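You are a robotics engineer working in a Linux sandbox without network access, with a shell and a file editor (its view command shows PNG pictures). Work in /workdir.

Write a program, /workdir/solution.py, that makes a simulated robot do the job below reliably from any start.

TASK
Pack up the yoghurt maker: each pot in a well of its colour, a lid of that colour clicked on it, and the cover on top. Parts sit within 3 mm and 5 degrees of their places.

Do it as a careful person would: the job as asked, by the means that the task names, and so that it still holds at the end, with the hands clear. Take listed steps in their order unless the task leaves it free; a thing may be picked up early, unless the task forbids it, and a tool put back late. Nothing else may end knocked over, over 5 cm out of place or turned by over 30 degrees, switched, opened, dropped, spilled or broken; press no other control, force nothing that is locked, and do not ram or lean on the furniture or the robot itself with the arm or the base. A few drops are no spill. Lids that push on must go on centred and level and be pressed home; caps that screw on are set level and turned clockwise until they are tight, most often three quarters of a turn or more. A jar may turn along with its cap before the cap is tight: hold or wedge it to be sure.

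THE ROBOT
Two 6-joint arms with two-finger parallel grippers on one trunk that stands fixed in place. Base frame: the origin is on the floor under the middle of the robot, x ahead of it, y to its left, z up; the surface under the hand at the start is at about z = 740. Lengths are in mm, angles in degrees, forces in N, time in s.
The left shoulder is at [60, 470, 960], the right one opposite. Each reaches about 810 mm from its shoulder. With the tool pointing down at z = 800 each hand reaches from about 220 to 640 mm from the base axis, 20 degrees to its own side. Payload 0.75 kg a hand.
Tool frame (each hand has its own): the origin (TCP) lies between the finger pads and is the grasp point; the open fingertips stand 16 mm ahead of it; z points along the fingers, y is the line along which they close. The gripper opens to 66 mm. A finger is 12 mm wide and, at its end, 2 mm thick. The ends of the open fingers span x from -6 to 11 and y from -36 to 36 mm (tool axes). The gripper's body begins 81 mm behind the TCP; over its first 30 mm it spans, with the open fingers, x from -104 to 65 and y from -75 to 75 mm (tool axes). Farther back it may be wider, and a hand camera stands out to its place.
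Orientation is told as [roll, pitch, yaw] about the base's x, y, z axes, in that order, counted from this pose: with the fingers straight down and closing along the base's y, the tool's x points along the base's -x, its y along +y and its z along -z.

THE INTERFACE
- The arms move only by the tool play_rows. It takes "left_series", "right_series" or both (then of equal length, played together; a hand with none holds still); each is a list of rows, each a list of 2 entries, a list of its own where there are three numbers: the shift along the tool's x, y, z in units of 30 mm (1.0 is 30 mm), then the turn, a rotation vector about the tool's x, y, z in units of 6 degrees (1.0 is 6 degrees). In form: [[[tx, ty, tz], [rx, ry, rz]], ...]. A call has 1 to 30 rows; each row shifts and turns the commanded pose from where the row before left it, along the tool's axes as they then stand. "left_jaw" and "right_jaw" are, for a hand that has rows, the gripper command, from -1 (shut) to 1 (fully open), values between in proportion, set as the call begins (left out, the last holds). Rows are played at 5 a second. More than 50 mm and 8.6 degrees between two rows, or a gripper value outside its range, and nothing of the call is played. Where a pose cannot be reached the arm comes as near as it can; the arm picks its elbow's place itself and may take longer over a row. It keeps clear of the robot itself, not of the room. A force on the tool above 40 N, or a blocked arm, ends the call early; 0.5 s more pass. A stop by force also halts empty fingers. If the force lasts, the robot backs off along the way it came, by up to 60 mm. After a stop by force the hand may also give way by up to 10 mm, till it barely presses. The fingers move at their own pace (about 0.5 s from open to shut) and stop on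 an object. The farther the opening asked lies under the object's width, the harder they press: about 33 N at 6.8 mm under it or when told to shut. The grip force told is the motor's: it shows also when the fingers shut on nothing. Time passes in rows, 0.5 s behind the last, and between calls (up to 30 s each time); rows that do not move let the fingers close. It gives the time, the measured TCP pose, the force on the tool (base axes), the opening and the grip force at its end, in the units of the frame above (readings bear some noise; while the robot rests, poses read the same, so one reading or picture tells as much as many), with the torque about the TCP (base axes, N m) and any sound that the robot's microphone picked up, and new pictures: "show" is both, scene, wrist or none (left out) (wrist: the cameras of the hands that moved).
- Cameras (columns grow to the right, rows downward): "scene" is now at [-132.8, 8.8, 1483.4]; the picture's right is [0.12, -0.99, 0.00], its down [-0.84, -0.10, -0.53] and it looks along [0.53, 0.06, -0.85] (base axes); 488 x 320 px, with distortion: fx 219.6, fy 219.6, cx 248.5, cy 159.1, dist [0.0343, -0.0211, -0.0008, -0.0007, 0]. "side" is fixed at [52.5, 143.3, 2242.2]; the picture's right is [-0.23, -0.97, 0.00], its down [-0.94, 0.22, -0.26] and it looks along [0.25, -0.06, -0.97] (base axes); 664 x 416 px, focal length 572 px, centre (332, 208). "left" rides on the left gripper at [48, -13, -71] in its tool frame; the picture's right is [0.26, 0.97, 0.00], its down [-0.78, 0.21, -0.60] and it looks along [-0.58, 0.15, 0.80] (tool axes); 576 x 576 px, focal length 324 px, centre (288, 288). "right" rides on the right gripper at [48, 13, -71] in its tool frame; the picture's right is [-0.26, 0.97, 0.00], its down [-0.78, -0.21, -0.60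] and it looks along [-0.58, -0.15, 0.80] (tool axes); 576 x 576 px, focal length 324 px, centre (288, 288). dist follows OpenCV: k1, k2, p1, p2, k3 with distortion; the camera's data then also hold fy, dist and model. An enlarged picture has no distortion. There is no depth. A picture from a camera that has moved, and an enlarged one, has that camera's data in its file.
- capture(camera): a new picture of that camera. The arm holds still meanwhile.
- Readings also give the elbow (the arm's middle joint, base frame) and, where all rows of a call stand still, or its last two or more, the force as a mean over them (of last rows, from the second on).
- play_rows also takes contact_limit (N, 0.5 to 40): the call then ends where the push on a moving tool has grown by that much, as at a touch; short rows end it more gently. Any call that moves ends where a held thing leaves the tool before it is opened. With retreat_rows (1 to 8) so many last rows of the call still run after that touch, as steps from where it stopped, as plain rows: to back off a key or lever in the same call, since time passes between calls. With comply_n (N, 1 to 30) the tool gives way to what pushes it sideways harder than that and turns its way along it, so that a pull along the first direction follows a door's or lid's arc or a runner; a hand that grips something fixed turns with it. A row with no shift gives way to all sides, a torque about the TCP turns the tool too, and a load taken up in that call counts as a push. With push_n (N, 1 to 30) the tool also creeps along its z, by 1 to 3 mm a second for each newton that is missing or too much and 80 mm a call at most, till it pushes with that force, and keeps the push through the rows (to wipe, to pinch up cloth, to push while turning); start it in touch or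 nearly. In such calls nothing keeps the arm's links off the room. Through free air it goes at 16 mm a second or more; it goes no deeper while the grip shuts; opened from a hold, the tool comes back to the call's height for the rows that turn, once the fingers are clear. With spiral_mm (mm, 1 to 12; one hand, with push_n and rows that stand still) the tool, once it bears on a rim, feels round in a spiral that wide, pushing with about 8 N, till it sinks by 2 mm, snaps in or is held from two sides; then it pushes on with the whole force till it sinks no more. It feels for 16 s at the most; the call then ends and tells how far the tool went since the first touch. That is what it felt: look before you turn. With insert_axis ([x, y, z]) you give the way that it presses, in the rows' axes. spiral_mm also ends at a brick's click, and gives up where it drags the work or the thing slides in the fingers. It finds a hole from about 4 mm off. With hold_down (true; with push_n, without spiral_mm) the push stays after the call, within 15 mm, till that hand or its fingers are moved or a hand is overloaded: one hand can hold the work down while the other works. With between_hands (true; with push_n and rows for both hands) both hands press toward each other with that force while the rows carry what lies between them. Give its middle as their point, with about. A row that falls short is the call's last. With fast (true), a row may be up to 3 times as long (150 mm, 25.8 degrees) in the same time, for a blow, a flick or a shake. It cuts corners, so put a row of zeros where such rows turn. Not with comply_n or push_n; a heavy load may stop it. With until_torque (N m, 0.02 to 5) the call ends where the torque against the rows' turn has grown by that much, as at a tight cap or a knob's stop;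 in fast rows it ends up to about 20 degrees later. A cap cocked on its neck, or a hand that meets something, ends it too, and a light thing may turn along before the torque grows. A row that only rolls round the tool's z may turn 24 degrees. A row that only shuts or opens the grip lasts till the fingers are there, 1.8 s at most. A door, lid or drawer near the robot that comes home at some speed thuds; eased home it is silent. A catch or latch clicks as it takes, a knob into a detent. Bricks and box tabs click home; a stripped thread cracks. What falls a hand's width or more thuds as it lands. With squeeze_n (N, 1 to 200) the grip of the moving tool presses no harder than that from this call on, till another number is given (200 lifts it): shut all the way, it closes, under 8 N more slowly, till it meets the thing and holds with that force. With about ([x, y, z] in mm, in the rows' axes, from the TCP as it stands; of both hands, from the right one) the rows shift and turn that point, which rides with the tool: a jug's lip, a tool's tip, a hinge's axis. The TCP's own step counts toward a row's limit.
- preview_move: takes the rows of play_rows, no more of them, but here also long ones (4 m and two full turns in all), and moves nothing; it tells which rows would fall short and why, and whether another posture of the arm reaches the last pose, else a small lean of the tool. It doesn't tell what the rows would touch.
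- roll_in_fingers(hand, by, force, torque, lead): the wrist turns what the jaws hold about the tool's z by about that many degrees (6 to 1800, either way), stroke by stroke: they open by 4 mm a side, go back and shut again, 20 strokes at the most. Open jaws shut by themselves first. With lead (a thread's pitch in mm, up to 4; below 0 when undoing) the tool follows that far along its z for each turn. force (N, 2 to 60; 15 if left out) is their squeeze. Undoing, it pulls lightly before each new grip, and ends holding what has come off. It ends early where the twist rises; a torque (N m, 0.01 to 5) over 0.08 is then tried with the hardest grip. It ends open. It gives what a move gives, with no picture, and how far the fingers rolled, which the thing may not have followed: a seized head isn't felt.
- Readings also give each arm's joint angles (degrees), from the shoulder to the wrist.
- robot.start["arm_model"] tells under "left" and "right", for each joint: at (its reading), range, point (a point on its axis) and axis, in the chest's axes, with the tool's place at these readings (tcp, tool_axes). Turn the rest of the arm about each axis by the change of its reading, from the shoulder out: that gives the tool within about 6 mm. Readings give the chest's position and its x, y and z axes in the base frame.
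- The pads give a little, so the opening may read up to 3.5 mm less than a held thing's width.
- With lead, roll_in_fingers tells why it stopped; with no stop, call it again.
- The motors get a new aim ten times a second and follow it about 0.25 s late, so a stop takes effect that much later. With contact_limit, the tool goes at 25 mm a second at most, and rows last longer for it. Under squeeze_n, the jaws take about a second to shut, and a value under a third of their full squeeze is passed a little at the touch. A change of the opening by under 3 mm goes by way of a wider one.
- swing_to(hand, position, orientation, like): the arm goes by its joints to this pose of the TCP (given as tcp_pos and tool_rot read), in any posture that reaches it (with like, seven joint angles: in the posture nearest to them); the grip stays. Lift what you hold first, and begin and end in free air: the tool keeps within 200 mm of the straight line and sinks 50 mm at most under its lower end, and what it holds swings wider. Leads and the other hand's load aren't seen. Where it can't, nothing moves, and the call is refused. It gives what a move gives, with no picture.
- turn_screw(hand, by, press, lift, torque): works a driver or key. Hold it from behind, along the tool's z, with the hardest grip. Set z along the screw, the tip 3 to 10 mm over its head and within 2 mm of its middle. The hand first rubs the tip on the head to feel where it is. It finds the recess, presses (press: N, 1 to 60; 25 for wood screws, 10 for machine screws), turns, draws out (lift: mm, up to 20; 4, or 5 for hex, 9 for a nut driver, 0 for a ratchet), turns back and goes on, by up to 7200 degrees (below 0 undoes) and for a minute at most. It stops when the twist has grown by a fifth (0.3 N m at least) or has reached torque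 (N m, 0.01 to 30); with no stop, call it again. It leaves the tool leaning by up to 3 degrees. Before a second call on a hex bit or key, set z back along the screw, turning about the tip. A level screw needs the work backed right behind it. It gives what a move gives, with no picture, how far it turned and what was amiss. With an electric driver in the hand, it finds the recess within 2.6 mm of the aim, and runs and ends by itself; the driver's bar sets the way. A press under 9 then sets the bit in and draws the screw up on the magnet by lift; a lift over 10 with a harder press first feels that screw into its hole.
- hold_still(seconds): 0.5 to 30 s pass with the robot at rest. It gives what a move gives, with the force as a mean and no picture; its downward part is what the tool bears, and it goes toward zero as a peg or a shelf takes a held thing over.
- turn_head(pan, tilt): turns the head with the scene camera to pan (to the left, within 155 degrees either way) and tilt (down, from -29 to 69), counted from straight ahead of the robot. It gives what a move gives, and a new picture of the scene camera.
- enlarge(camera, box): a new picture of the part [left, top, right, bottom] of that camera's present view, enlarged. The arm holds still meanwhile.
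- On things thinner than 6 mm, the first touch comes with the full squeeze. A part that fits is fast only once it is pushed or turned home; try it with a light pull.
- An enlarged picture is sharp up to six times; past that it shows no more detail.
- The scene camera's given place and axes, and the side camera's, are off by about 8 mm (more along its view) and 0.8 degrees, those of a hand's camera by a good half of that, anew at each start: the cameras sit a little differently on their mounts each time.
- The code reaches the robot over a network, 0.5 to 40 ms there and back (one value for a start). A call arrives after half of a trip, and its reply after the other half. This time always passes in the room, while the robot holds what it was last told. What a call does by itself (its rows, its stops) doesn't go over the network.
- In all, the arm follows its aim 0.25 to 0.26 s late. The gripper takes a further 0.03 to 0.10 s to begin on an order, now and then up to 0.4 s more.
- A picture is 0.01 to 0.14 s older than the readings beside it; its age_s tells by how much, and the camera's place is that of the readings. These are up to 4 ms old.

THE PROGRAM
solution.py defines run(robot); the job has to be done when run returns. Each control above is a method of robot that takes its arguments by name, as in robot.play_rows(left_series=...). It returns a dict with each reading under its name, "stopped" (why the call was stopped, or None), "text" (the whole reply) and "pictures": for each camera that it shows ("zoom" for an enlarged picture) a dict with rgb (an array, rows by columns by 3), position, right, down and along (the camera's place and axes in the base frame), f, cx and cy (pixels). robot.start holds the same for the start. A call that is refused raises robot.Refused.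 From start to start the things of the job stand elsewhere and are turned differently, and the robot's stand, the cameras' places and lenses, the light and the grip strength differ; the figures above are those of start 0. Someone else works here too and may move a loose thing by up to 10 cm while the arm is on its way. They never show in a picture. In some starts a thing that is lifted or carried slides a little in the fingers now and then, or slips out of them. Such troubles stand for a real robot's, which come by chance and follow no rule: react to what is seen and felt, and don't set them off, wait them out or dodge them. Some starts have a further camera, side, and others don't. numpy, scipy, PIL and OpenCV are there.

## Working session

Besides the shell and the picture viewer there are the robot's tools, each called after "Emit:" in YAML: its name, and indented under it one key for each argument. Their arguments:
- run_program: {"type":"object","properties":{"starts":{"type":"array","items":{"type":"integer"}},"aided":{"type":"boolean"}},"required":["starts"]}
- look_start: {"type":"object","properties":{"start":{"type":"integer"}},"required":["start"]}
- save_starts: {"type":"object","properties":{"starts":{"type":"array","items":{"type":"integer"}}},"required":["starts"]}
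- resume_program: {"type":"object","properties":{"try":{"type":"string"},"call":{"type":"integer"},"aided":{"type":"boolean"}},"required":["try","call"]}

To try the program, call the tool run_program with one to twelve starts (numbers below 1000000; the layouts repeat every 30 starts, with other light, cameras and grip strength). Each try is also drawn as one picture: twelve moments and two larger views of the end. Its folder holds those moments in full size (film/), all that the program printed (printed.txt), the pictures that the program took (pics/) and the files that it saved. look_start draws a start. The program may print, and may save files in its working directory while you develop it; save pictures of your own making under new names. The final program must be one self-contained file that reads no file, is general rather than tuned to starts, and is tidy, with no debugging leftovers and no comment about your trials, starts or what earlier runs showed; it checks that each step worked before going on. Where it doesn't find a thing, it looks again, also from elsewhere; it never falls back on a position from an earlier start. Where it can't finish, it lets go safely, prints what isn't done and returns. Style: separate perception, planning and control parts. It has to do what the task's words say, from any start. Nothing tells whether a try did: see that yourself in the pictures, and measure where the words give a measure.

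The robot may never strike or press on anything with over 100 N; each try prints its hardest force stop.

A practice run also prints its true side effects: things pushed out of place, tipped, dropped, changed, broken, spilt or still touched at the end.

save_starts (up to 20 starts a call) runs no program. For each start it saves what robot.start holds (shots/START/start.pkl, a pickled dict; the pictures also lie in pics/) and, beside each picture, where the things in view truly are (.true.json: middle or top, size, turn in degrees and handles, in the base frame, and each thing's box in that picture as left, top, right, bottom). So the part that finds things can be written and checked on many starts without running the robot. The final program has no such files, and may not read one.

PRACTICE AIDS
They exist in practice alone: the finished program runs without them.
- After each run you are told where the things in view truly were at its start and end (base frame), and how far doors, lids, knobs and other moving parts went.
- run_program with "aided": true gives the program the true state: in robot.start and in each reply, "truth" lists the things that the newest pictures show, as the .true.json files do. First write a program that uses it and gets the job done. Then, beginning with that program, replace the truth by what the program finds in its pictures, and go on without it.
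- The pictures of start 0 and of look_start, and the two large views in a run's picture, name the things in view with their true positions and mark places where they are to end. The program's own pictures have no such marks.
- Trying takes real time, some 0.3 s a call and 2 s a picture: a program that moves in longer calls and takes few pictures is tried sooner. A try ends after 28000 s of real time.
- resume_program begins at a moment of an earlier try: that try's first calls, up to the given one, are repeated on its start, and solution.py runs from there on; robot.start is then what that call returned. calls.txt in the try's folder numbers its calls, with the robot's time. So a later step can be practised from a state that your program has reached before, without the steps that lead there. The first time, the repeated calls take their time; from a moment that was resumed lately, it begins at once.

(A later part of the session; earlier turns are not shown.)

View /workdir/views/side_a.png

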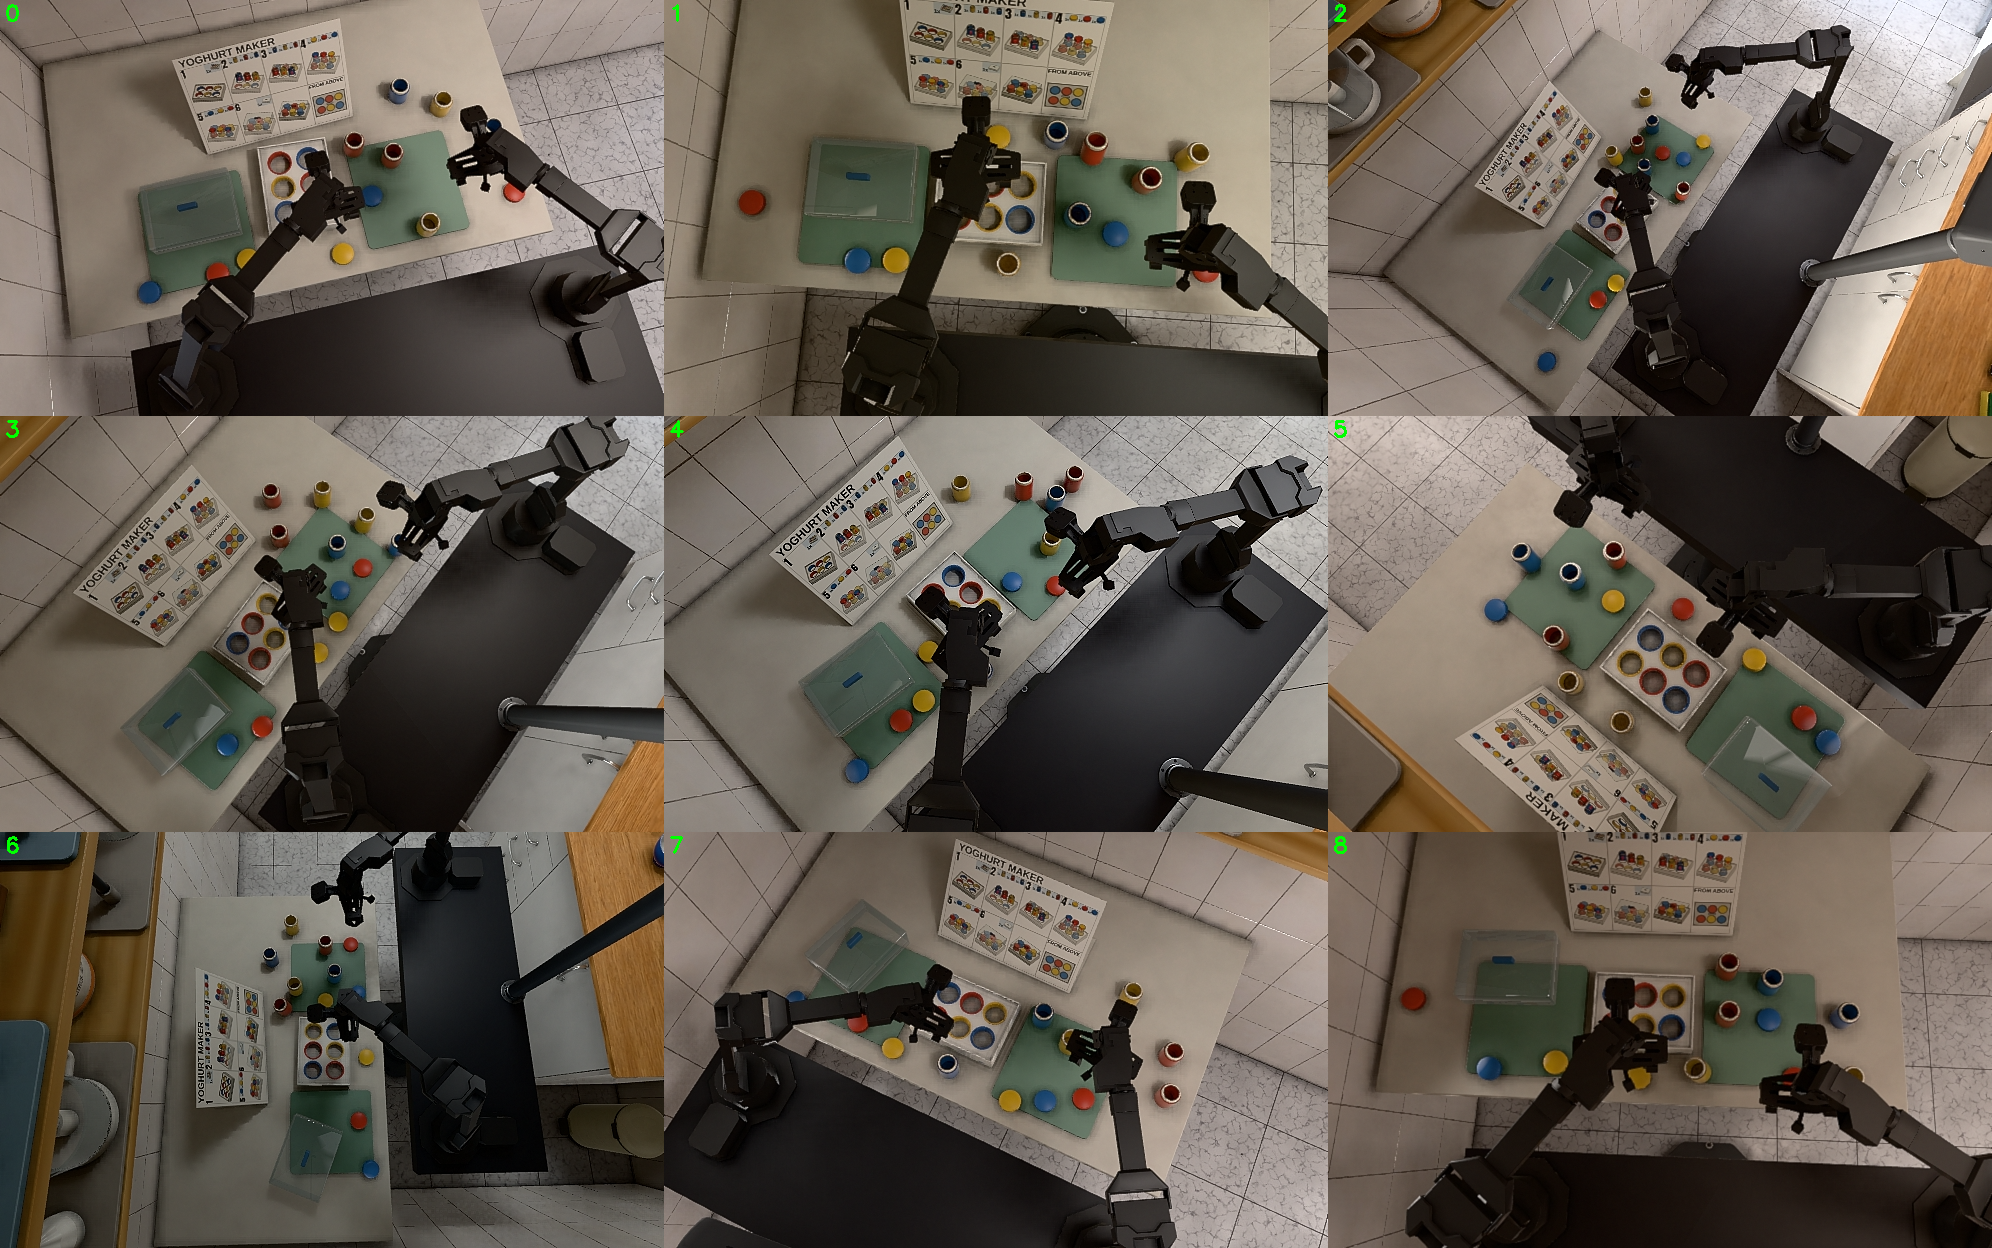

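View /workdir/views/scene_a.png

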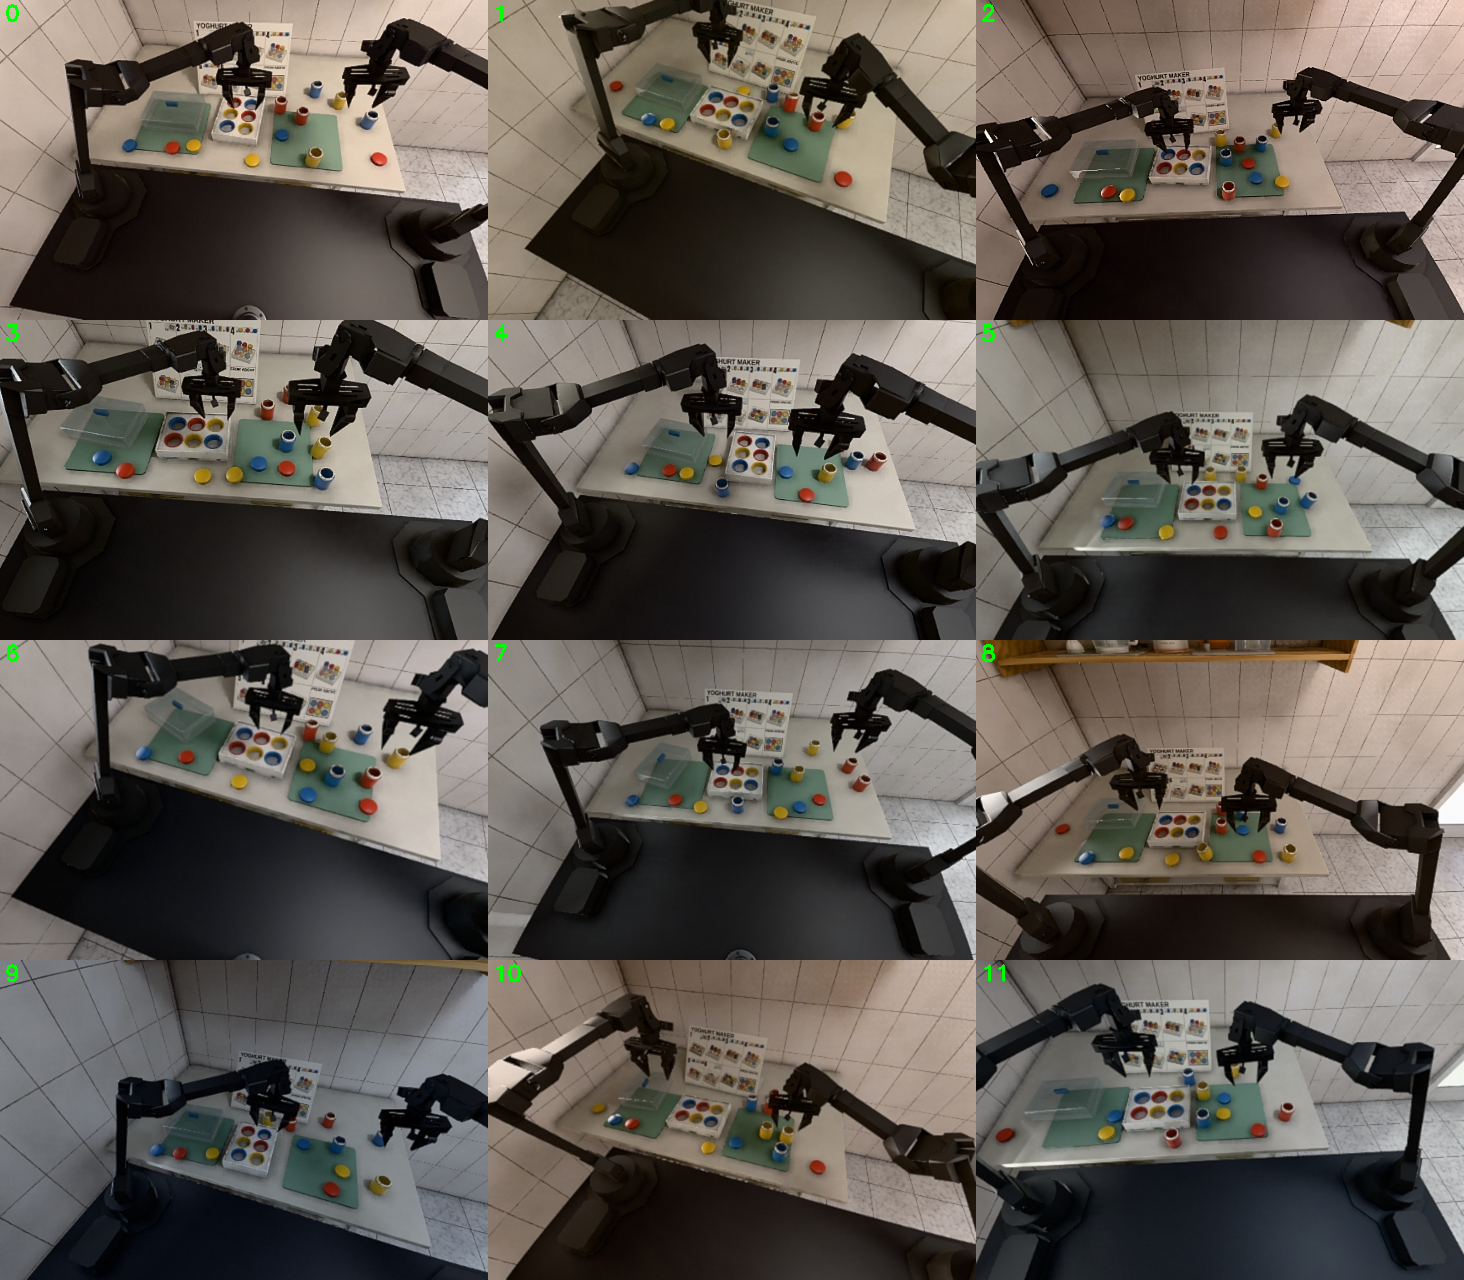

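View /workdir/views/left_a.png

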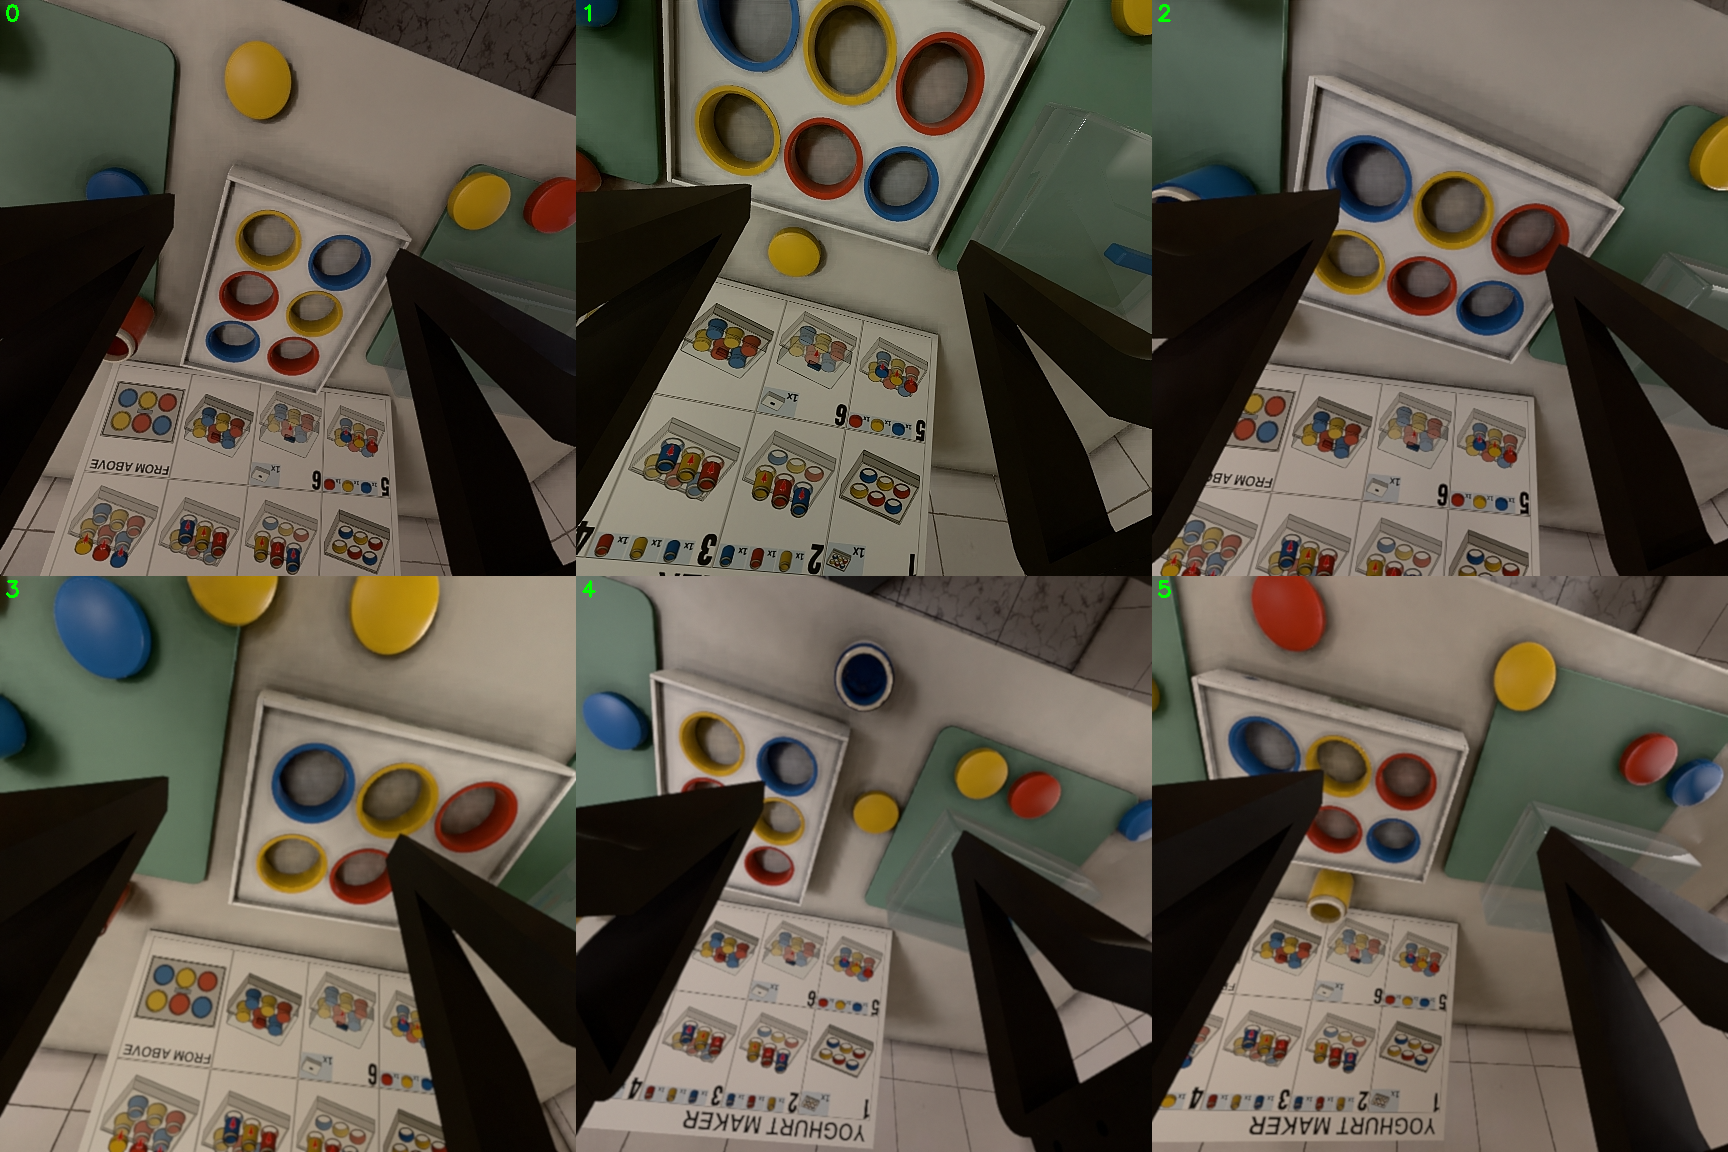

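```bash
cd /workdir; cat > solution.py <<'E'
import numpy as np, pickle
from scipy.spatial.transform import Rotation as Rot
R0=np.diag([-1.,1,-1])
def pose(r,h):
    return np.array(r[h+'_tcp_pos']), Rot.from_euler('xyz',r[h+'_tool_rot'],degrees=True).as_matrix()@R0
def run(robot):
    s=robot.start
    print(dir(robot))
    out=[]
    def show(r,tag):
        print(tag,r['time_s'],[r['left_'+k] for k in('tcp_pos','tool_rot','wrist_force','finger_gap')],r['stopped'])
    r=robot.enlarge(camera='side',box=[165,10,365,160]); print(r['text']); print({k:v for k,v in r['pictures']['zoom'].items() if k!='rgb'}, r['pictures']['zoom']['rgb'].shape)
    r=robot.enlarge(camera='scene',box=[335,10,435,115]); print({k:v for k,v in r['pictures']['zoom'].items() if k!='rgb'}, r['pictures']['zoom']['rgb'].shape)
    r=robot.enlarge(camera='scene',box=[130,80,215,160])
    r=robot.enlarge(camera='scene',box=[268,90,348,170])
    r=robot.enlarge(camera='left',box=[170,150,420,400])
    r=robot.enlarge(camera='right',box=[270,290,420,400])
    Z=[[0,0,0],[0,0,0]]
    r=robot.play_rows(left_series=[Z]); show(r,'zero'); print(r['text'])
    for i in range(3):
        r=robot.play_rows(left_series=[Z]); show(r,'zero')
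    for i in range(6):
        r=robot.play_rows(left_series=[[[1/30,0,0],[0,0,0]]]); show(r,'+1x')
    for i in range(6):
        r=robot.play_rows(left_series=[[[-1/30,0,0],[0,0,0]]]); show(r,'-1x')
    for i in range(3):
        r=robot.play_rows(left_series=[[[0,0,1],[0,0,0]]]); show(r,'+30z')
    r=robot.hold_still(seconds=1); show(r,'hold')
    for i in range(3):
        r=robot.play_rows(left_series=[[[0,0,-1],[0,0,0]]]); show(r,'-30z')
    for i in range(2):
        r=robot.play_rows(left_series=[[[0,1,0],[0,0,0]]]); show(r,'+30y')
    for i in range(2):
        r=robot.play_rows(left_series=[[[0,-1,0],[0,0,0]]]); show(r,'-30y')
    r=robot.preview_move(left_series=[[[-15,0,0],[0,0,0]]]); print(r)
    # right gripper from the side
    r=robot.play_rows(right_series=[[[0,0,0],[0,0,1.25]]]*12,right_jaw=0,show='scene'); print(r['text'])
    r=robot.enlarge(camera='scene',box=[325,10,435,120])
    r=robot.play_rows(right_series=[Z]*3,right_jaw=-1,show='wrist'); print(r['text'])
    r=robot.turn_head(pan=0,tilt=40); print(r['text'])
E
```

```text
(no output)
```

Emit:
run_program:
  starts: [0]

```text
start 0: the program ran to its end; ended at 27 s after 38 calls; force stops 0; side effects: none; picture: runs/003_start0/film.png
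truly, at the start (base frame, mm): yoghurt maker base middle [509.0, 129.0, 767.0], turned 177.0 degrees; yoghurt pot middle [537.0, -138.0, 782.0], turned 77.0 degrees; yoghurt pot middle [657.0, -311.0, 774.0], turned -46.0 degrees; yoghurt pot middle [552.0, -422.0, 774.0], turned -177.0 degrees; yoghurt pot middle [722.0, -205.0, 774.0], turned -80.0 degrees; yoghurt pot middle [591.0, -44.0, 782.0], turned -159.0 degrees; yoghurt pot middle [330.0, -183.0, 782.0], turned -99.0 degrees; clear cover middle [504.0, 418.0, 790.0], turned -89.0 degrees; pot lid middle [328.0, 381.0, 756.0], turned -3.0 degrees; pot lid middle [309.0, 51.0, 748.0], turned -67.0 degrees; pot lid middle [319.0, 562.0, 753.0], turned 91.0 degrees; pot lid middle [445.0, -60.0, 756.0], turned 142.0 degrees; pot lid middle [374.0, -443.0, 748.0], turned -75.0 degrees; pot lid middle [347.0, 297.0, 756.0], turned -74.0 degrees; parts board middle [449.0, -160.0, 744.0], turned -90.0 degrees; parts board middle [456.0, 417.0, 744.0], turned -89.0 degrees
truly, at the end (base frame, mm): yoghurt maker base middle [509.0, 129.0, 767.0], turned 177.0 degrees; yoghurt pot middle [537.0, -138.0, 782.0], turned 77.0 degrees; yoghurt pot middle [657.0, -311.0, 774.0], turned -46.0 degrees; yoghurt pot middle [552.0, -422.0, 774.0], turned -177.0 degrees; yoghurt pot middle [722.0, -205.0, 774.0], turned -80.0 degrees; yoghurt pot middle [591.0, -44.0, 782.0], turned -159.0 degrees; yoghurt pot middle [330.0, -183.0, 782.0], turned -99.0 degrees; clear cover middle [504.0, 418.0, 790.0], turned -89.0 degrees; pot lid middle [328.0, 381.0, 756.0], turned -3.0 degrees; pot lid middle [309.0, 51.0, 748.0], turned -67.0 degrees; pot lid middle [319.0, 562.0, 753.0], turned 91.0 degrees; pot lid middle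 [445.0, -60.0, 756.0], turned 142.0 degrees; pot lid middle [374.0, -443.0, 748.0], turned -75.0 degrees; pot lid middle [347.0, 297.0, 756.0], turned -74.0 degrees; parts board middle [449.0, -160.0, 744.0], turned -90.0 degrees; parts board middle [456.0, 417.0, 744.0], turned -89.0 degrees
hand would fall short': 'row 1 (row 1: the arm is stretched; short by 360.0 mm and 0.0 degrees; no clear posture reaches the last pose from here)', 'pictures': {}}
time_s: 23.9
left_tcp_pos: [345.3, 76.4, 1014.4]
left_tool_rot: [0.8, 0.8, -0.5]
left_wrist_force: [-6.3, 7.9, -3.1]
left_torque: [-0.07, -0.03, -0.05]
left_finger_gap: 65.9
left_finger_force: 0.1
left_joint angles: [54.0, 27.2, 0.0, 60.0, 0.2, 93.9, 53.5]
left_elbow: [172.4, 315.3, 1200.4]
right_tcp_pos: [367.2, -258.8, 1032.1]
right_tool_rot: [-1.1, -0.6, -89.2]
right_wrist_force: [-1.8, -0.9, -1.1]
right_torque: [0.01, -0.05, 0.07]
right_finger_gap: 33.3
right_finger_force: 0.1
right_joint angles: [34.4, 3.5, 0.0, 91.0, 0.1, 86.6, 123.6]
right_elbow: [121.3, -427.4, 1258.9]
right joints allow a turn about the tool's z of: [50.0, -300.0]
chest position: [0.0, -0.0, 959.9]
chest axes: [[1.0, 0.0, 0.0], [0.0, 1.0, 0.0], [0.0, 0.0, 1.0]]
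head pan, tilt: [6.7, 57.7]
time_s: 25.2
left_tcp_pos: [345.4, 76.3, 1014.5]
left_tool_rot: [0.8, 0.8, -0.5]
left_wrist_force: [-5.3, 7.3, -3.3]
left_mean force: [-5.01, 7.67, -3.02]
left_torque: [-0.06, -0.02, -0.08]
left_finger_gap: 65.9
left_finger_force: 0.1
left_joint angles: [54.0, 27.2, 0.0, 60.0, 0.2, 93.9, 53.5]
left_elbow: [172.4, 315.3, 1200.4]
right_tcp_pos: [367.3, -258.8, 1032.2]
right_tool_rot: [-1.0, -0.6, -89.4]
right_wrist_force: [-1.4, -1.7, -0.5]
right_mean force: [-1.69, -1.09, -0.8]
right_torque: [0.03, -0.07, 0.11]
right_finger_gap: 0.0
right_finger_force: 25.9
right_joint angles: [34.4, 3.5, 0.0, 91.0, 0.1, 86.6, 123.8]
right_elbow: [121.3, -427.4, 1258.9]
right joints allow a turn about the tool's z of: [50.0, -300.0]
chest position: [0.0, -0.0, 959.9]
chest axes: [[1.0, 0.0, 0.0], [0.0, 1.0, 0.0], [0.0, 0.0, 1.0]]
head pan, tilt: [6.7, 57.7]
time_s: 26.5
left_tcp_pos: [345.4, 76.2, 1014.5]
left_tool_rot: [0.8, 0.8, -0.5]
left_wrist_force: [-4.9, 7.1, -2.9]
left_torque: [-0.08, 0.0, -0.11]
left_finger_gap: 65.9
left_finger_force: 0.0
left_joint angles: [54.0, 27.3, 0.0, 59.9, 0.2, 93.9, 53.5]
left_elbow: [172.4, 315.3, 1200.4]
right_tcp_pos: [367.3, -258.8, 1032.2]
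right_tool_rot: [-1.0, -0.6, -89.4]
right_wrist_force: [-2.8, -0.6, -1.4]
right_torque: [0.05, -0.05, 0.09]
right_finger_gap: 0.0
right_finger_force: 26.1
right_joint angles: [34.4, 3.5, 0.0, 91.0, 0.1, 86.6, 123.8]
right_elbow: [121.3, -427.4, 1258.9]
chest position: [0.0, -0.0, 959.9]
chest axes: [[1.0, 0.0, 0.0], [0.0, 1.0, 0.0], [0.0, 0.0, 1.0]]
head pan, tilt: [0.0, 40.1]
```

```bash
cd /workdir/runs/003_start0; ls -R . | head -60; cat calls.txt | head -12; cut -c1-260 printed.txt | grep -v '^\(right_\|left_\|chest\|head\)' | head -60
```

```text
.:
calls.txt
film
film.png
pics
printed.txt
solution.py

./film:
00_0s.png
01_5s.png
02_5s.png
03_10s.png
04_10s.png
05_16s.png
06_16s.png
07_24s.png
08_24s.png
09_27s.png
10_27s.png
11_27s.png

./pics:
000_left.json
000_left.png
000_right.json
000_right.png
000_scene.json
000_scene.png
000_side.json
000_side.png
001_zoom.json
001_zoom.png
002_zoom.json
002_zoom.png
003_zoom.json
003_zoom.png
004_zoom.json
004_zoom.png
005_zoom.json
005_zoom.png
006_zoom.json
006_zoom.png
038_scene.json
038_scene.png
039_zoom.json
039_zoom.png
040_right.json
040_right.png
041_scene.json
041_scene.png
1 0.6 s enlarge
2 0.7 s enlarge
3 0.7 s enlarge
4 0.7 s enlarge
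5 0.7 s enlarge
6 0.7 s enlarge
7 1.5 s play_rows
8 2.2 s play_rows
9 3.0 s play_rows
10 3.7 s play_rows
11 4.4 s play_rows
12 5.1 s play_rows
['Refused', '__class__', '__delattr__', '__dict__', '__dir__', '__doc__', '__eq__', '__firstlineno__', '__format__', '__ge__', '__getattr__', '__getattribute__', '__getstate__', '__gt__', '__hash__', '__init__', '__init_subclass__', '__le__', '__lt__', '__modu
2.77 times; it has an f, cx and cy of its own
{'position': array([  52.5,  143.3, 2242.2]), 'right': array([-0.2253, -0.9743,  0.    ]), 'down': array([-0.9419,  0.2178, -0.2559]), 'along': array([ 0.2493, -0.0576, -0.9667]), 'f': 1584.9, 'cx': 517.8, 'cy': 549.1, 'age_s': 0.034} (416, 664, 3)
{'position': array([-132.8,    8.8, 1483.4]), 'right': array([ 0.117 , -0.9931,  0.    ]), 'down': array([-0.8398, -0.099 , -0.5337]), 'along': array([ 0.5301,  0.0625, -0.8457]), 'f': 679.0, 'cx': -173.5, 'cy': 455.1, 'age_s': 0.02} (321, 488, 3)
zero 1.5 [[344.4, 74.1, 1011.7], [0.9, 0.9, -0.3], [1.9, -2.6, 0.5], 65.9] None
time_s: 1.5
left joints allow a turn about the tool's z of: [220.0, -120.0]
zero 2.2 [[344.4, 74.2, 1011.6], [0.9, 0.9, -0.3], [1.3, -1.4, 0.9], 65.9] None
zero 3.0 [[344.4, 74.2, 1011.6], [0.9, 0.9, -0.3], [0.8, -2.1, 0.9], 65.9] None
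zero 3.7 [[344.4, 74.2, 1011.6], [0.9, 0.9, -0.3], [1.4, -0.9, 0.9], 65.9] None
+1x 4.4 [[344.3, 74.0, 1011.4], [0.8, 0.9, -0.3], [5.5, -5.0, 2.4], 65.9] None
+1x 5.1 [[344.3, 74.1, 1011.0], [0.8, 0.9, -0.3], [4.5, -6.3, 3.1], 65.9] None
+1x 5.8 [[344.2, 74.4, 1009.1], [0.9, 1.0, -0.3], [5.4, -7.3, 2.7], 65.9] None
+1x 6.6 [[343.5, 75.2, 1007.7], [1.1, 1.2, -0.3], [6.8, -8.4, 2.8], 65.9] None
+1x 7.3 [[342.3, 74.8, 1006.6], [1.3, 1.2, -0.3], [7.6, -8.8, 2.5], 65.9] None
+1x 8.1 [[341.5, 74.4, 1006.5], [1.3, 1.2, -0.3], [7.6, -9.9, 2.9], 65.9] None
-1x 8.8 [[341.4, 74.4, 1006.6], [1.3, 1.2, -0.3], [3.2, -3.1, 0.5], 65.9] None
-1x 9.5 [[341.3, 74.5, 1006.7], [1.4, 1.2, -0.3], [1.8, -1.2, -1.3], 65.9] None
-1x 10.2 [[341.3, 74.5, 1006.8], [1.3, 1.2, -0.3], [1.1, -1.0, -2.2], 65.9] None
-1x 10.9 [[341.0, 74.9, 1006.9], [1.4, 1.3, -0.3], [-2.2, 2.8, -2.5], 65.9] None
-1x 11.6 [[340.9, 75.0, 1007.3], [1.5, 1.3, -0.3], [-2.6, 2.9, -3.9], 65.9] None
-1x 12.3 [[341.8, 74.2, 1009.3], [1.2, 1.1, -0.3], [-4.8, 6.0, -3.4], 65.9] None
+30z 13.1 [[342.9, 72.5, 984.0], [0.7, 0.7, -0.3], [2.2, -4.4, 2.4], 65.9] None
+30z 13.8 [[343.5, 71.8, 959.8], [0.2, 0.4, -0.3], [0.3, -1.4, 2.4], 65.9] None
+30z 14.5 [[342.8, 72.6, 928.8], [0.3, 0.4, -0.3], [0.7, -1.4, 2.7], 65.9] None
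hold 16.0 [[342.9, 73.0, 927.3], [0.3, 0.4, -0.3], [-0.6, -0.8, 2.1], 65.9] None
-30z 16.7 [[341.2, 75.3, 942.4], [1.7, 1.4, -0.3], [-0.7, 1.6, -3.4], 65.9] None
-30z 17.4 [[341.1, 75.5, 970.5], [2.0, 1.6, -0.3], [-0.3, -0.6, -3.5], 65.9] None
-30z 18.1 [[342.3, 73.9, 1004.1], [1.7, 1.4, -0.3], [-1.6, 2.2, -2.5], 65.9] None
+30y 18.8 [[345.7, 102.5, 1008.4], [1.3, 1.2, -0.1], [5.7, -7.7, 2.0], 65.9] None
+30y 19.6 [[345.4, 132.3, 1009.2], [1.1, 1.1, -0.1], [6.0, -6.6, 1.9], 65.9] None
-30y 20.3 [[344.2, 108.1, 1014.7], [0.8, 0.8, -0.5], [-5.5, 7.1, -3.1], 65.9] None
-30y 21.0 [[344.6, 77.5, 1013.5], [0.9, 0.8, -0.5], [-4.9, 7.4, -4.7], 65.9] None
{'stopped': None, 'text': 'left hand would fall short: row 1 (row 1: the arm is stretched; short by 360.0 mm and 0.0 degrees; no clear posture reaches the last pose from here)', 'left hand would fall short': 'row 1 (row 1: the arm is stretched; short by 360.0 
time_s: 23.9
right joints allow a turn about the tool's z of: [50.0, -300.0]
time_s: 25.2
right joints allow a turn about the tool's z of: [50.0, -300.0]
time_s: 26.5
```

```bash
cd /workdir; cat > tools/m.py <<'E'
import sys,numpy as np,cv2
# m.py out cols scale files...
out=sys.argv[1]; cols=int(sys.argv[2]); sc=float(sys.argv[3]); fs=sys.argv[4:]
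ims=[]
for f in fs:
    im=cv2.imread(f)
    if sc!=1: im=cv2.resize(im,None,fx=sc,fy=sc,interpolation=cv2.INTER_AREA if sc<1 else cv2.INTER_CUBIC)
    cv2.putText(im,f.split('/')[-1][:-4],(3,14),0,0.45,(0,255,0),1)
    ims.append(im)
h=max(i.shape[0] for i in ims);w=max(i.shape[1] for i in ims)
rows=(len(ims)+cols-1)//cols
M=np.zeros((h*rows,w*cols,3),np.uint8)
for k,im in enumerate(ims): M[k//cols*h:k//cols*h+im.shape[0],k%cols*w:k%cols*w+im.shape[1]]=im
cv2.imwrite(out,M)
E
P=runs/003_start0/pics; python3 tools/m.py views/a.png 3 1 $P/00[1-6]_zoom.png $P/039_zoom.png $P/040_right.png $P/041_scene.png
```

```text
(no output)
```

View /workdir/views/a.png

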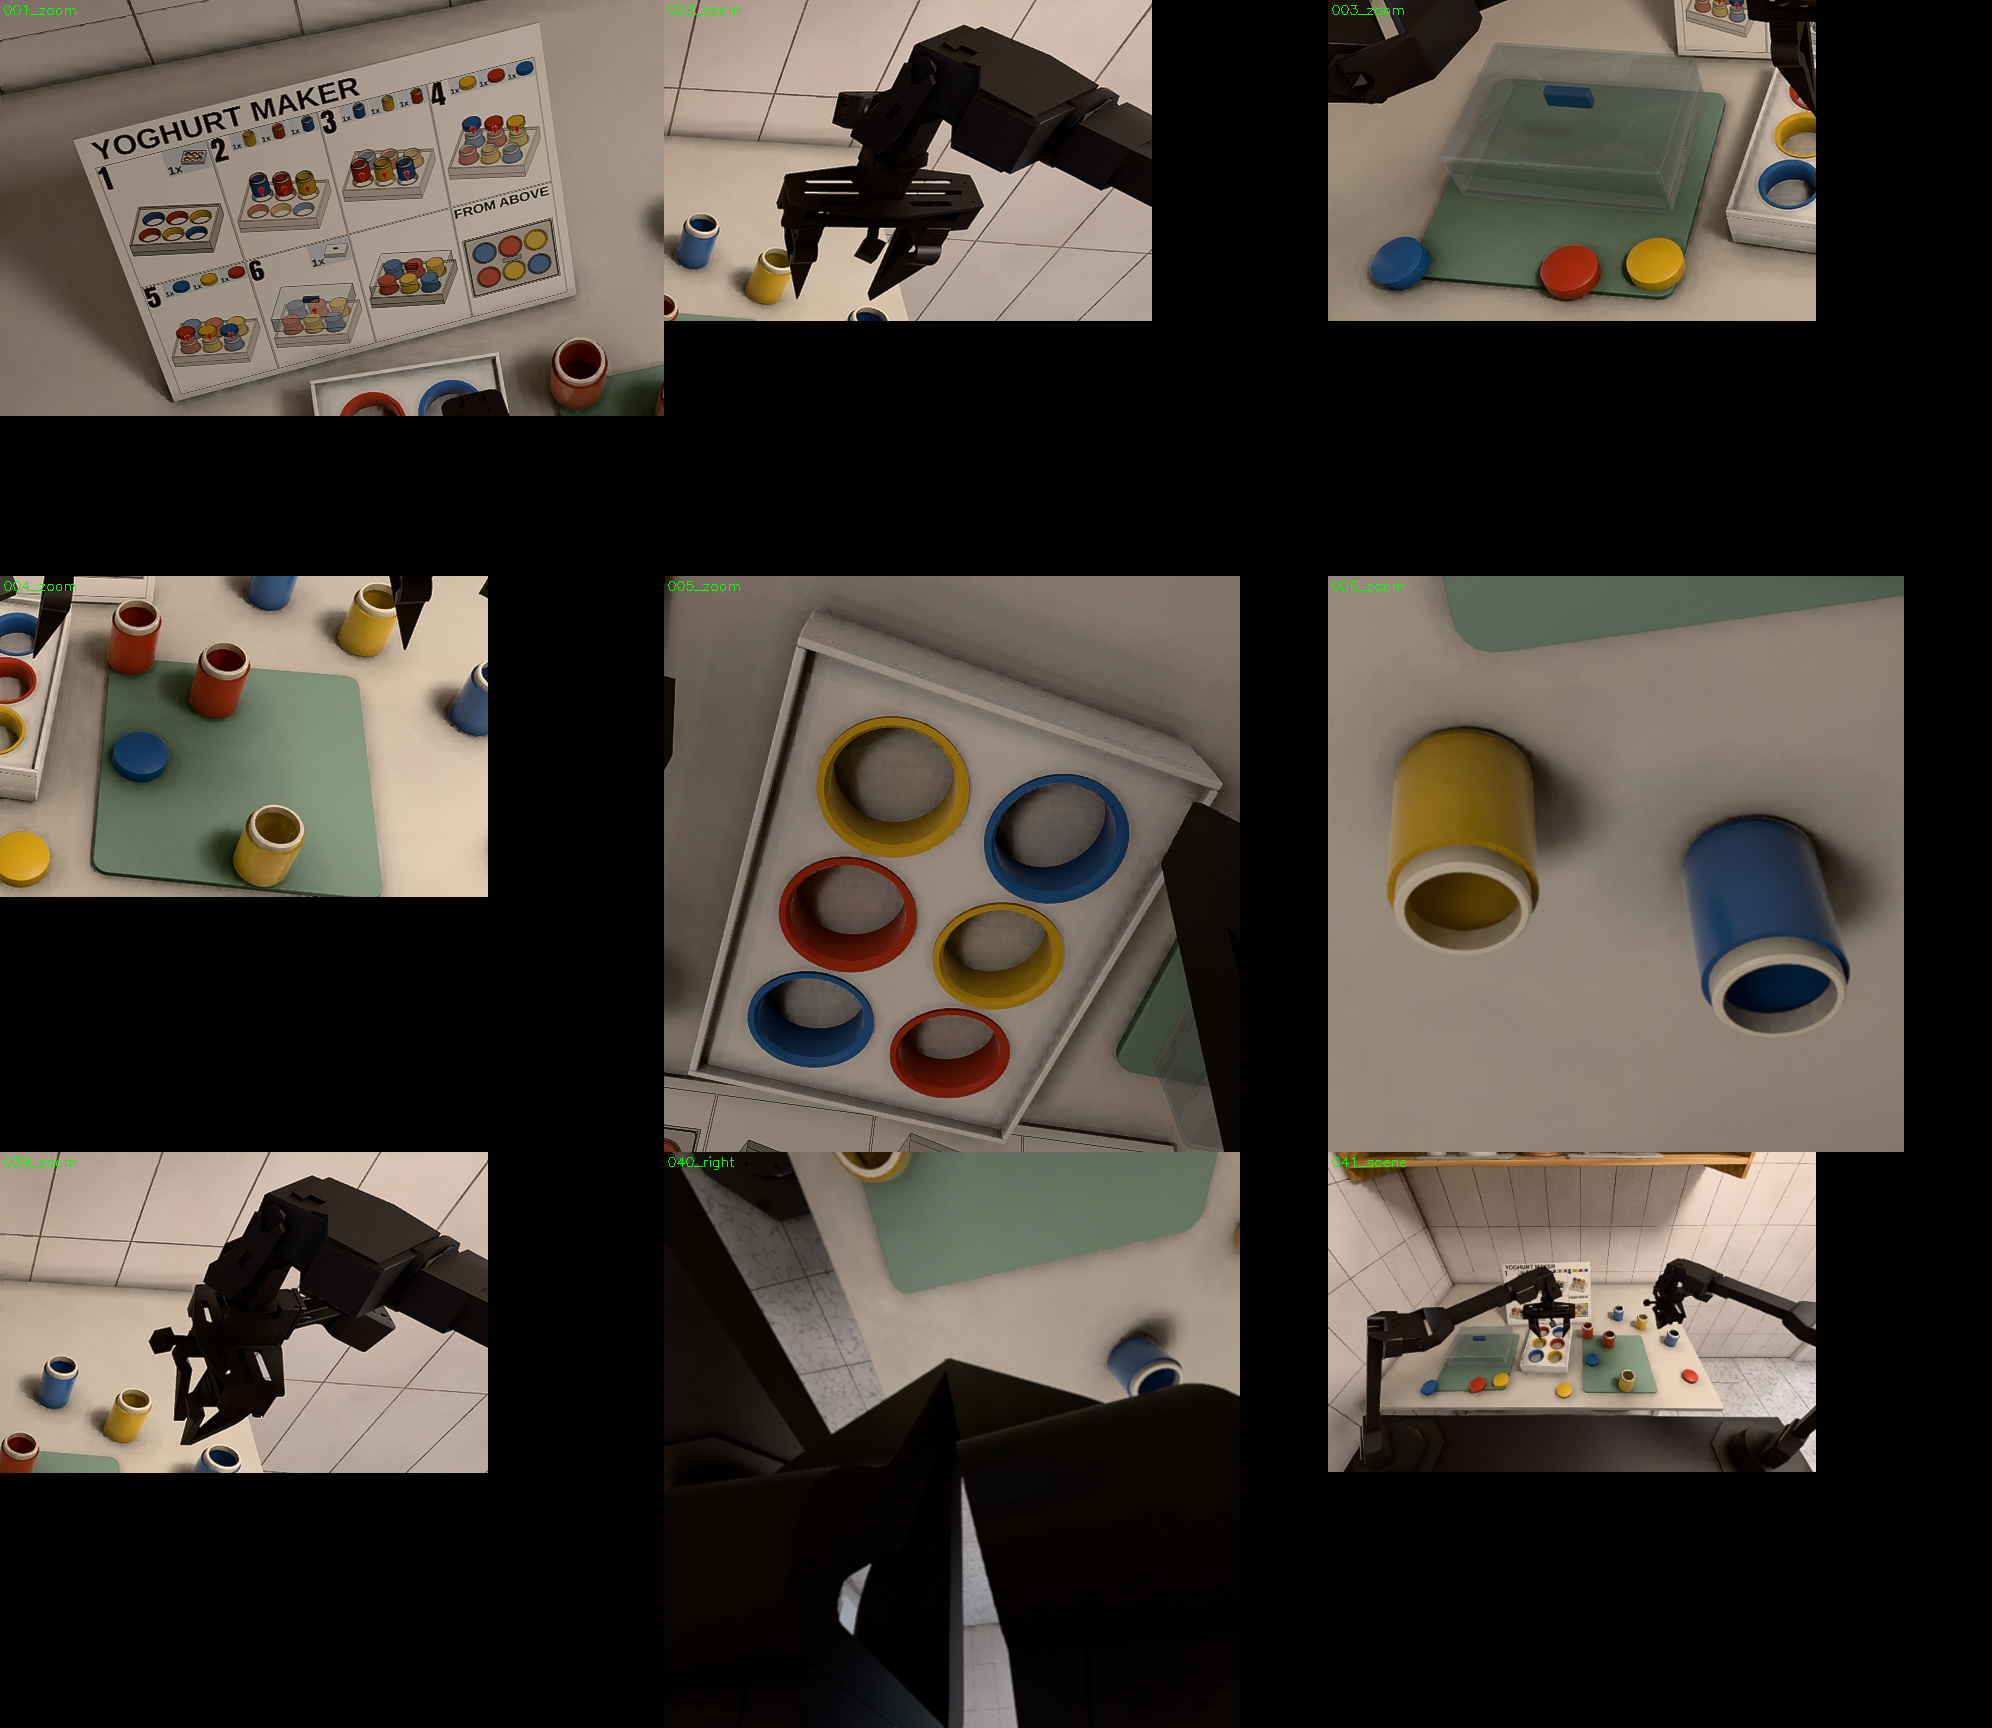

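```bash
cd /workdir; cat > tools/reach.py <<'E'
import json,glob,numpy as np
def things(i):
    th={}
    for f in glob.glob(f'shots/{i}/pics/*.true.json'):
        for t in json.load(open(f))['things']: th[(t['name'],tuple(t['centre']))]=t
    return list(th.values())
def pitch(p,z,s,D=592):
    r=np.hypot(p[0]-60,p[1]-s*470)
    for a in range(0,91):
        if np.hypot(r-200*np.sin(np.radians(a)),z+200*np.cos(np.radians(a))-960)<D: return a
    return 99
if __name__=='__main__':
  for i in range(30):
    T=things(i); b=[t for t in T if 'base' in t['name']][0]
    y=np.radians(b['yaw']); W=[np.array(b['centre'][:2])+u*np.array([np.cos(y),np.sin(y)])+v*np.array([-np.sin(y),np.cos(y)]) for u in(-70,0,70) for v in(-36,36)]
    f=lambda p,z:'%2d/%2d'%(pitch(p,z,1),pitch(p,z,-1))
    print(i,'W',' '.join(f(w,815) for w in W),'| P',' '.join(f(t['centre'],795) for t in T if t['name']=='yoghurt pot'),'| L',' '.join(f(t['centre'],755) for t in T if t['name']=='pot lid'),'| C',[f(t['centre'],830) for t in T if 'cover' in t['name']],f(b['centre'],870))
E
python3 tools/reach.py
```

```text
0 W  5/99 16/59  0/99  0/40  0/50  0/27 | P 72/ 0 99/ 8 99/ 0 99/38 48/27 35/ 0 | L  0/99  0/ 0  0/99 19/ 0 99/ 0  0/99 | C [' 0/99']  0/52
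1 W  0/99  0/99  0/99  0/99  0/99  0/99 | P 28/19  0/99  0/39 14/99 20/99 99/15 | L  0/99  0/99  0/99  0/ 9 33/ 0  0/99 | C [' 0/99']  0/99
2 W  0/99  0/99  0/53  0/99  0/29  0/42 | P 51/13 41/44 16/ 9 99/ 0  0/ 0 99/12 | L  0/99 99/ 0  0/99 31/ 0 39/ 0  0/99 | C [' 0/99']  0/61
3 W  0/99  0/99  0/99  0/99  0/46  0/71 | P 99/55 99/ 3 51/ 0 34/ 0 54/38 99/ 0 | L  0/99  0/ 3  0/99  0/ 0 18/ 0  0/32 | C [' 0/99']  0/99
4 W 13/46 27/27  0/30 12/13  0/18  0/ 1 | P 99/ 0 99/42  0/18 99/ 0 99/ 0 99/ 0 | L  0/99  0/99  0/99 30/ 0 39/ 0  0/99 | C [' 0/99']  7/23
5 W  0/42  0/60  0/22  1/36  1/ 6 15/19 | P 38/ 0 99/32 99/ 0 99/ 0 99/ 1 29/99 | L  0/99 31/ 0  0/99 99/ 0  0/ 0  0/59 | C [' 0/99']  0/30
6 W  0/99  0/99  0/57  0/99  0/32  0/46 | P 40/50 47/20 99/24 27/ 0 99/ 0 99/ 0 | L  0/99  9/ 6  0/99  0/ 0 99/ 0  0/44 | C [' 0/99']  0/67
7 W  0/42  0/60  0/22  1/36  1/ 6 15/19 | P 99/ 0 99/27  0/ 1 64/ 8 99/ 0 99/ 0 | L  0/99 17/ 0  0/99 50/ 0 99/ 0  0/49 | C [' 0/99']  0/30
8 W  0/99  0/99  0/99  0/99  0/58  0/99 | P 15/25 99/ 0 99/ 0 99/24 45/64  0/17 | L  0/99  0/99  0/99 39/ 3 29/ 0  0/99 | C [' 0/99']  0/99
9 W  0/99  0/73  0/99  0/46  0/61  0/33 | P 36/99 16/99 99/ 0 99/ 9 99/49 99/ 0 | L  0/99 68/ 0  0/99 29/19 29/ 0  0/99 | C [' 0/99']  0/61
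10 W  0/99  0/99  0/99  0/99  0/99  0/99 | P 51/99 12/ 2 11/99  0/ 0 26/76  0/22 | L  0/99  0/99  0/99  0/42 32/ 0  0/99 | C [' 0/99']  0/99
11 W  0/99  0/99  0/99  0/99  0/42  0/61 | P 99/ 0 99/36 22/99  0/ 6  0/25 11/32 | L  0/99  7/ 0  0/99 25/ 8 29/ 0  0/99 | C [' 0/99']  0/99
12 W 18/59 29/35  0/41 12/21  0/29  0/10 | P 99/ 0 99/ 0  0/ 0 99/ 0 99/ 7 99/ 7 | L  0/32 99/ 0  0/99 32/ 0  9/ 0  0/99 | C [' 0/99']  8/32
13 W  0/42  0/61  0/22  2/36  2/ 6 16/19 | P 99/ 0 99/ 0 35/ 0 99/ 0 99/ 0 99/30 | L  0/99 28/ 0  0/99 99/ 0 99/ 9  0/99 | C [' 0/99']  0/30
14 W  0/42  0/60  0/22  1/36  1/ 6 15/19 | P 51/ 3 29/99 99/ 0 99/ 0 99/24  0/ 0 | L  0/99  0/ 8  0/99 99/ 1 99/ 0 18/99 | C [' 0/99']  0/30
15 W  0/99  0/99  0/99  6/99  0/99 14/99 | P 99/47 14/28 70/ 0 99/ 9  0/33 55/ 0 | L  0/99  0/13  0/99 19/ 0 99/18  0/99 | C [' 0/99']  0/99
16 W  0/99  0/99  0/99  0/99  0/99  0/71 | P  0/29 99/25  1/35 33/75 99/ 0 40/ 1 | L  0/99  0/ 0  0/99  0/ 6 99/ 0  0/99 | C [' 0/99']  0/99
17 W  0/42  0/60  0/22  1/36  1/ 6 15/19 | P 99/ 0 99/17  0/ 0 99/ 0 99/ 0 99/29 | L  0/99 27/ 0  0/99 99/ 0 99/ 0  0/99 | C [' 0/99']  0/30
18 W  0/99  0/99  0/99  0/99  0/58  0/99 | P 41/52 99/36 27/99 99/16  0/37 22/19 | L  0/99  0/12  0/99 13/ 0 52/ 0 15/99 | C [' 0/99']  0/99
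19 W  0/41  0/59  0/22  2/35  2/ 5 16/18 | P 99/ 0 23/99 38/ 0 99/ 0 99/32 99/32 | L  0/99 21/ 0  0/99 55/ 0 51/ 0  0/56 | C [' 0/99']  0/30
20 W  0/99  0/99  0/99  0/99  0/43  0/68 | P 99/45  6/15 32/57 35/ 0 99/53 13/99 | L  0/99  0/ 0  0/99 55/ 0 99/ 0  0/99 | C [' 0/99']  0/99
21 W  0/99  0/99  0/46  4/76  0/26 16/42 | P 99/ 0 99/45 99/ 0 99/ 0 21/ 0 99/33 | L  0/99 35/ 0  0/99 99/ 0 99/ 0  0/15 | C [' 0/99']  0/56
22 W  0/99  0/99  0/53  0/99  0/30  0/45 | P 99/36 51/51 24/ 0 99/ 0 18/99 99/ 0 | L  0/99 10/ 0  0/99  0/43 99/19  0/99 | C [' 0/99']  0/62
23 W  0/99  0/99  0/99  0/99  0/71  0/99 | P  0/ 0 49/ 0  0/99  0/19 14/70  9/ 0 | L  0/99  0/32  0/99  3/11 99/ 0  0/99 | C [' 0/99']  0/99
24 W  0/99  0/99  0/75  0/99  0/39  5/55 | P 99/13 99/26  0/10 99/ 0 41/ 0  0/ 0 | L  0/99 62/11  0/99 45/ 0 99/ 0  0/99 | C [' 0/99']  0/99
25 W  4/ 9  0/ 0  0/25  0/14  0/45  0/32 | P 99/ 0 99/ 0 14/48 99/ 0 34/33 99/27 | L  0/99 99/ 0  0/99 16/ 0 52/ 0 10/99 | C [' 0/99']  0/21
26 W  0/18  0/ 6  0/36  0/24  0/63  0/45 | P 99/ 0 99/ 0  7/60 36/ 0 99/27 99/ 0 | L  0/99  0/99  0/99 29/ 8 99/ 0  0/99 | C [' 0/99']  0/31
27 W  0/13  0/33  0/22  0/43  0/33  0/59 | P 22/28 99/ 0  4/99 99/ 0 99/ 1 99/25 | L  0/99 26/ 0  0/99 99/ 0 19/ 0  0/99 | C [' 0/99']  0/33
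28 W  0/50  0/75  0/27  0/40  0/ 9  0/21 | P 99/ 0 99/ 0  0/ 2 46/ 0 21/ 0 99/ 5 | L  0/99  0/ 0  0/99 26/ 0 99/ 0  0/99 | C [' 0/99']  0/35
29 W  0/42  0/60  0/22  1/36  1/ 6 15/19 | P 99/ 0 99/ 0 34/99 99/ 0 99/47 99/ 4 | L  0/99 12/ 0  0/99 46/ 0 37/ 0  0/99 | C [' 0/99']  0/30
```

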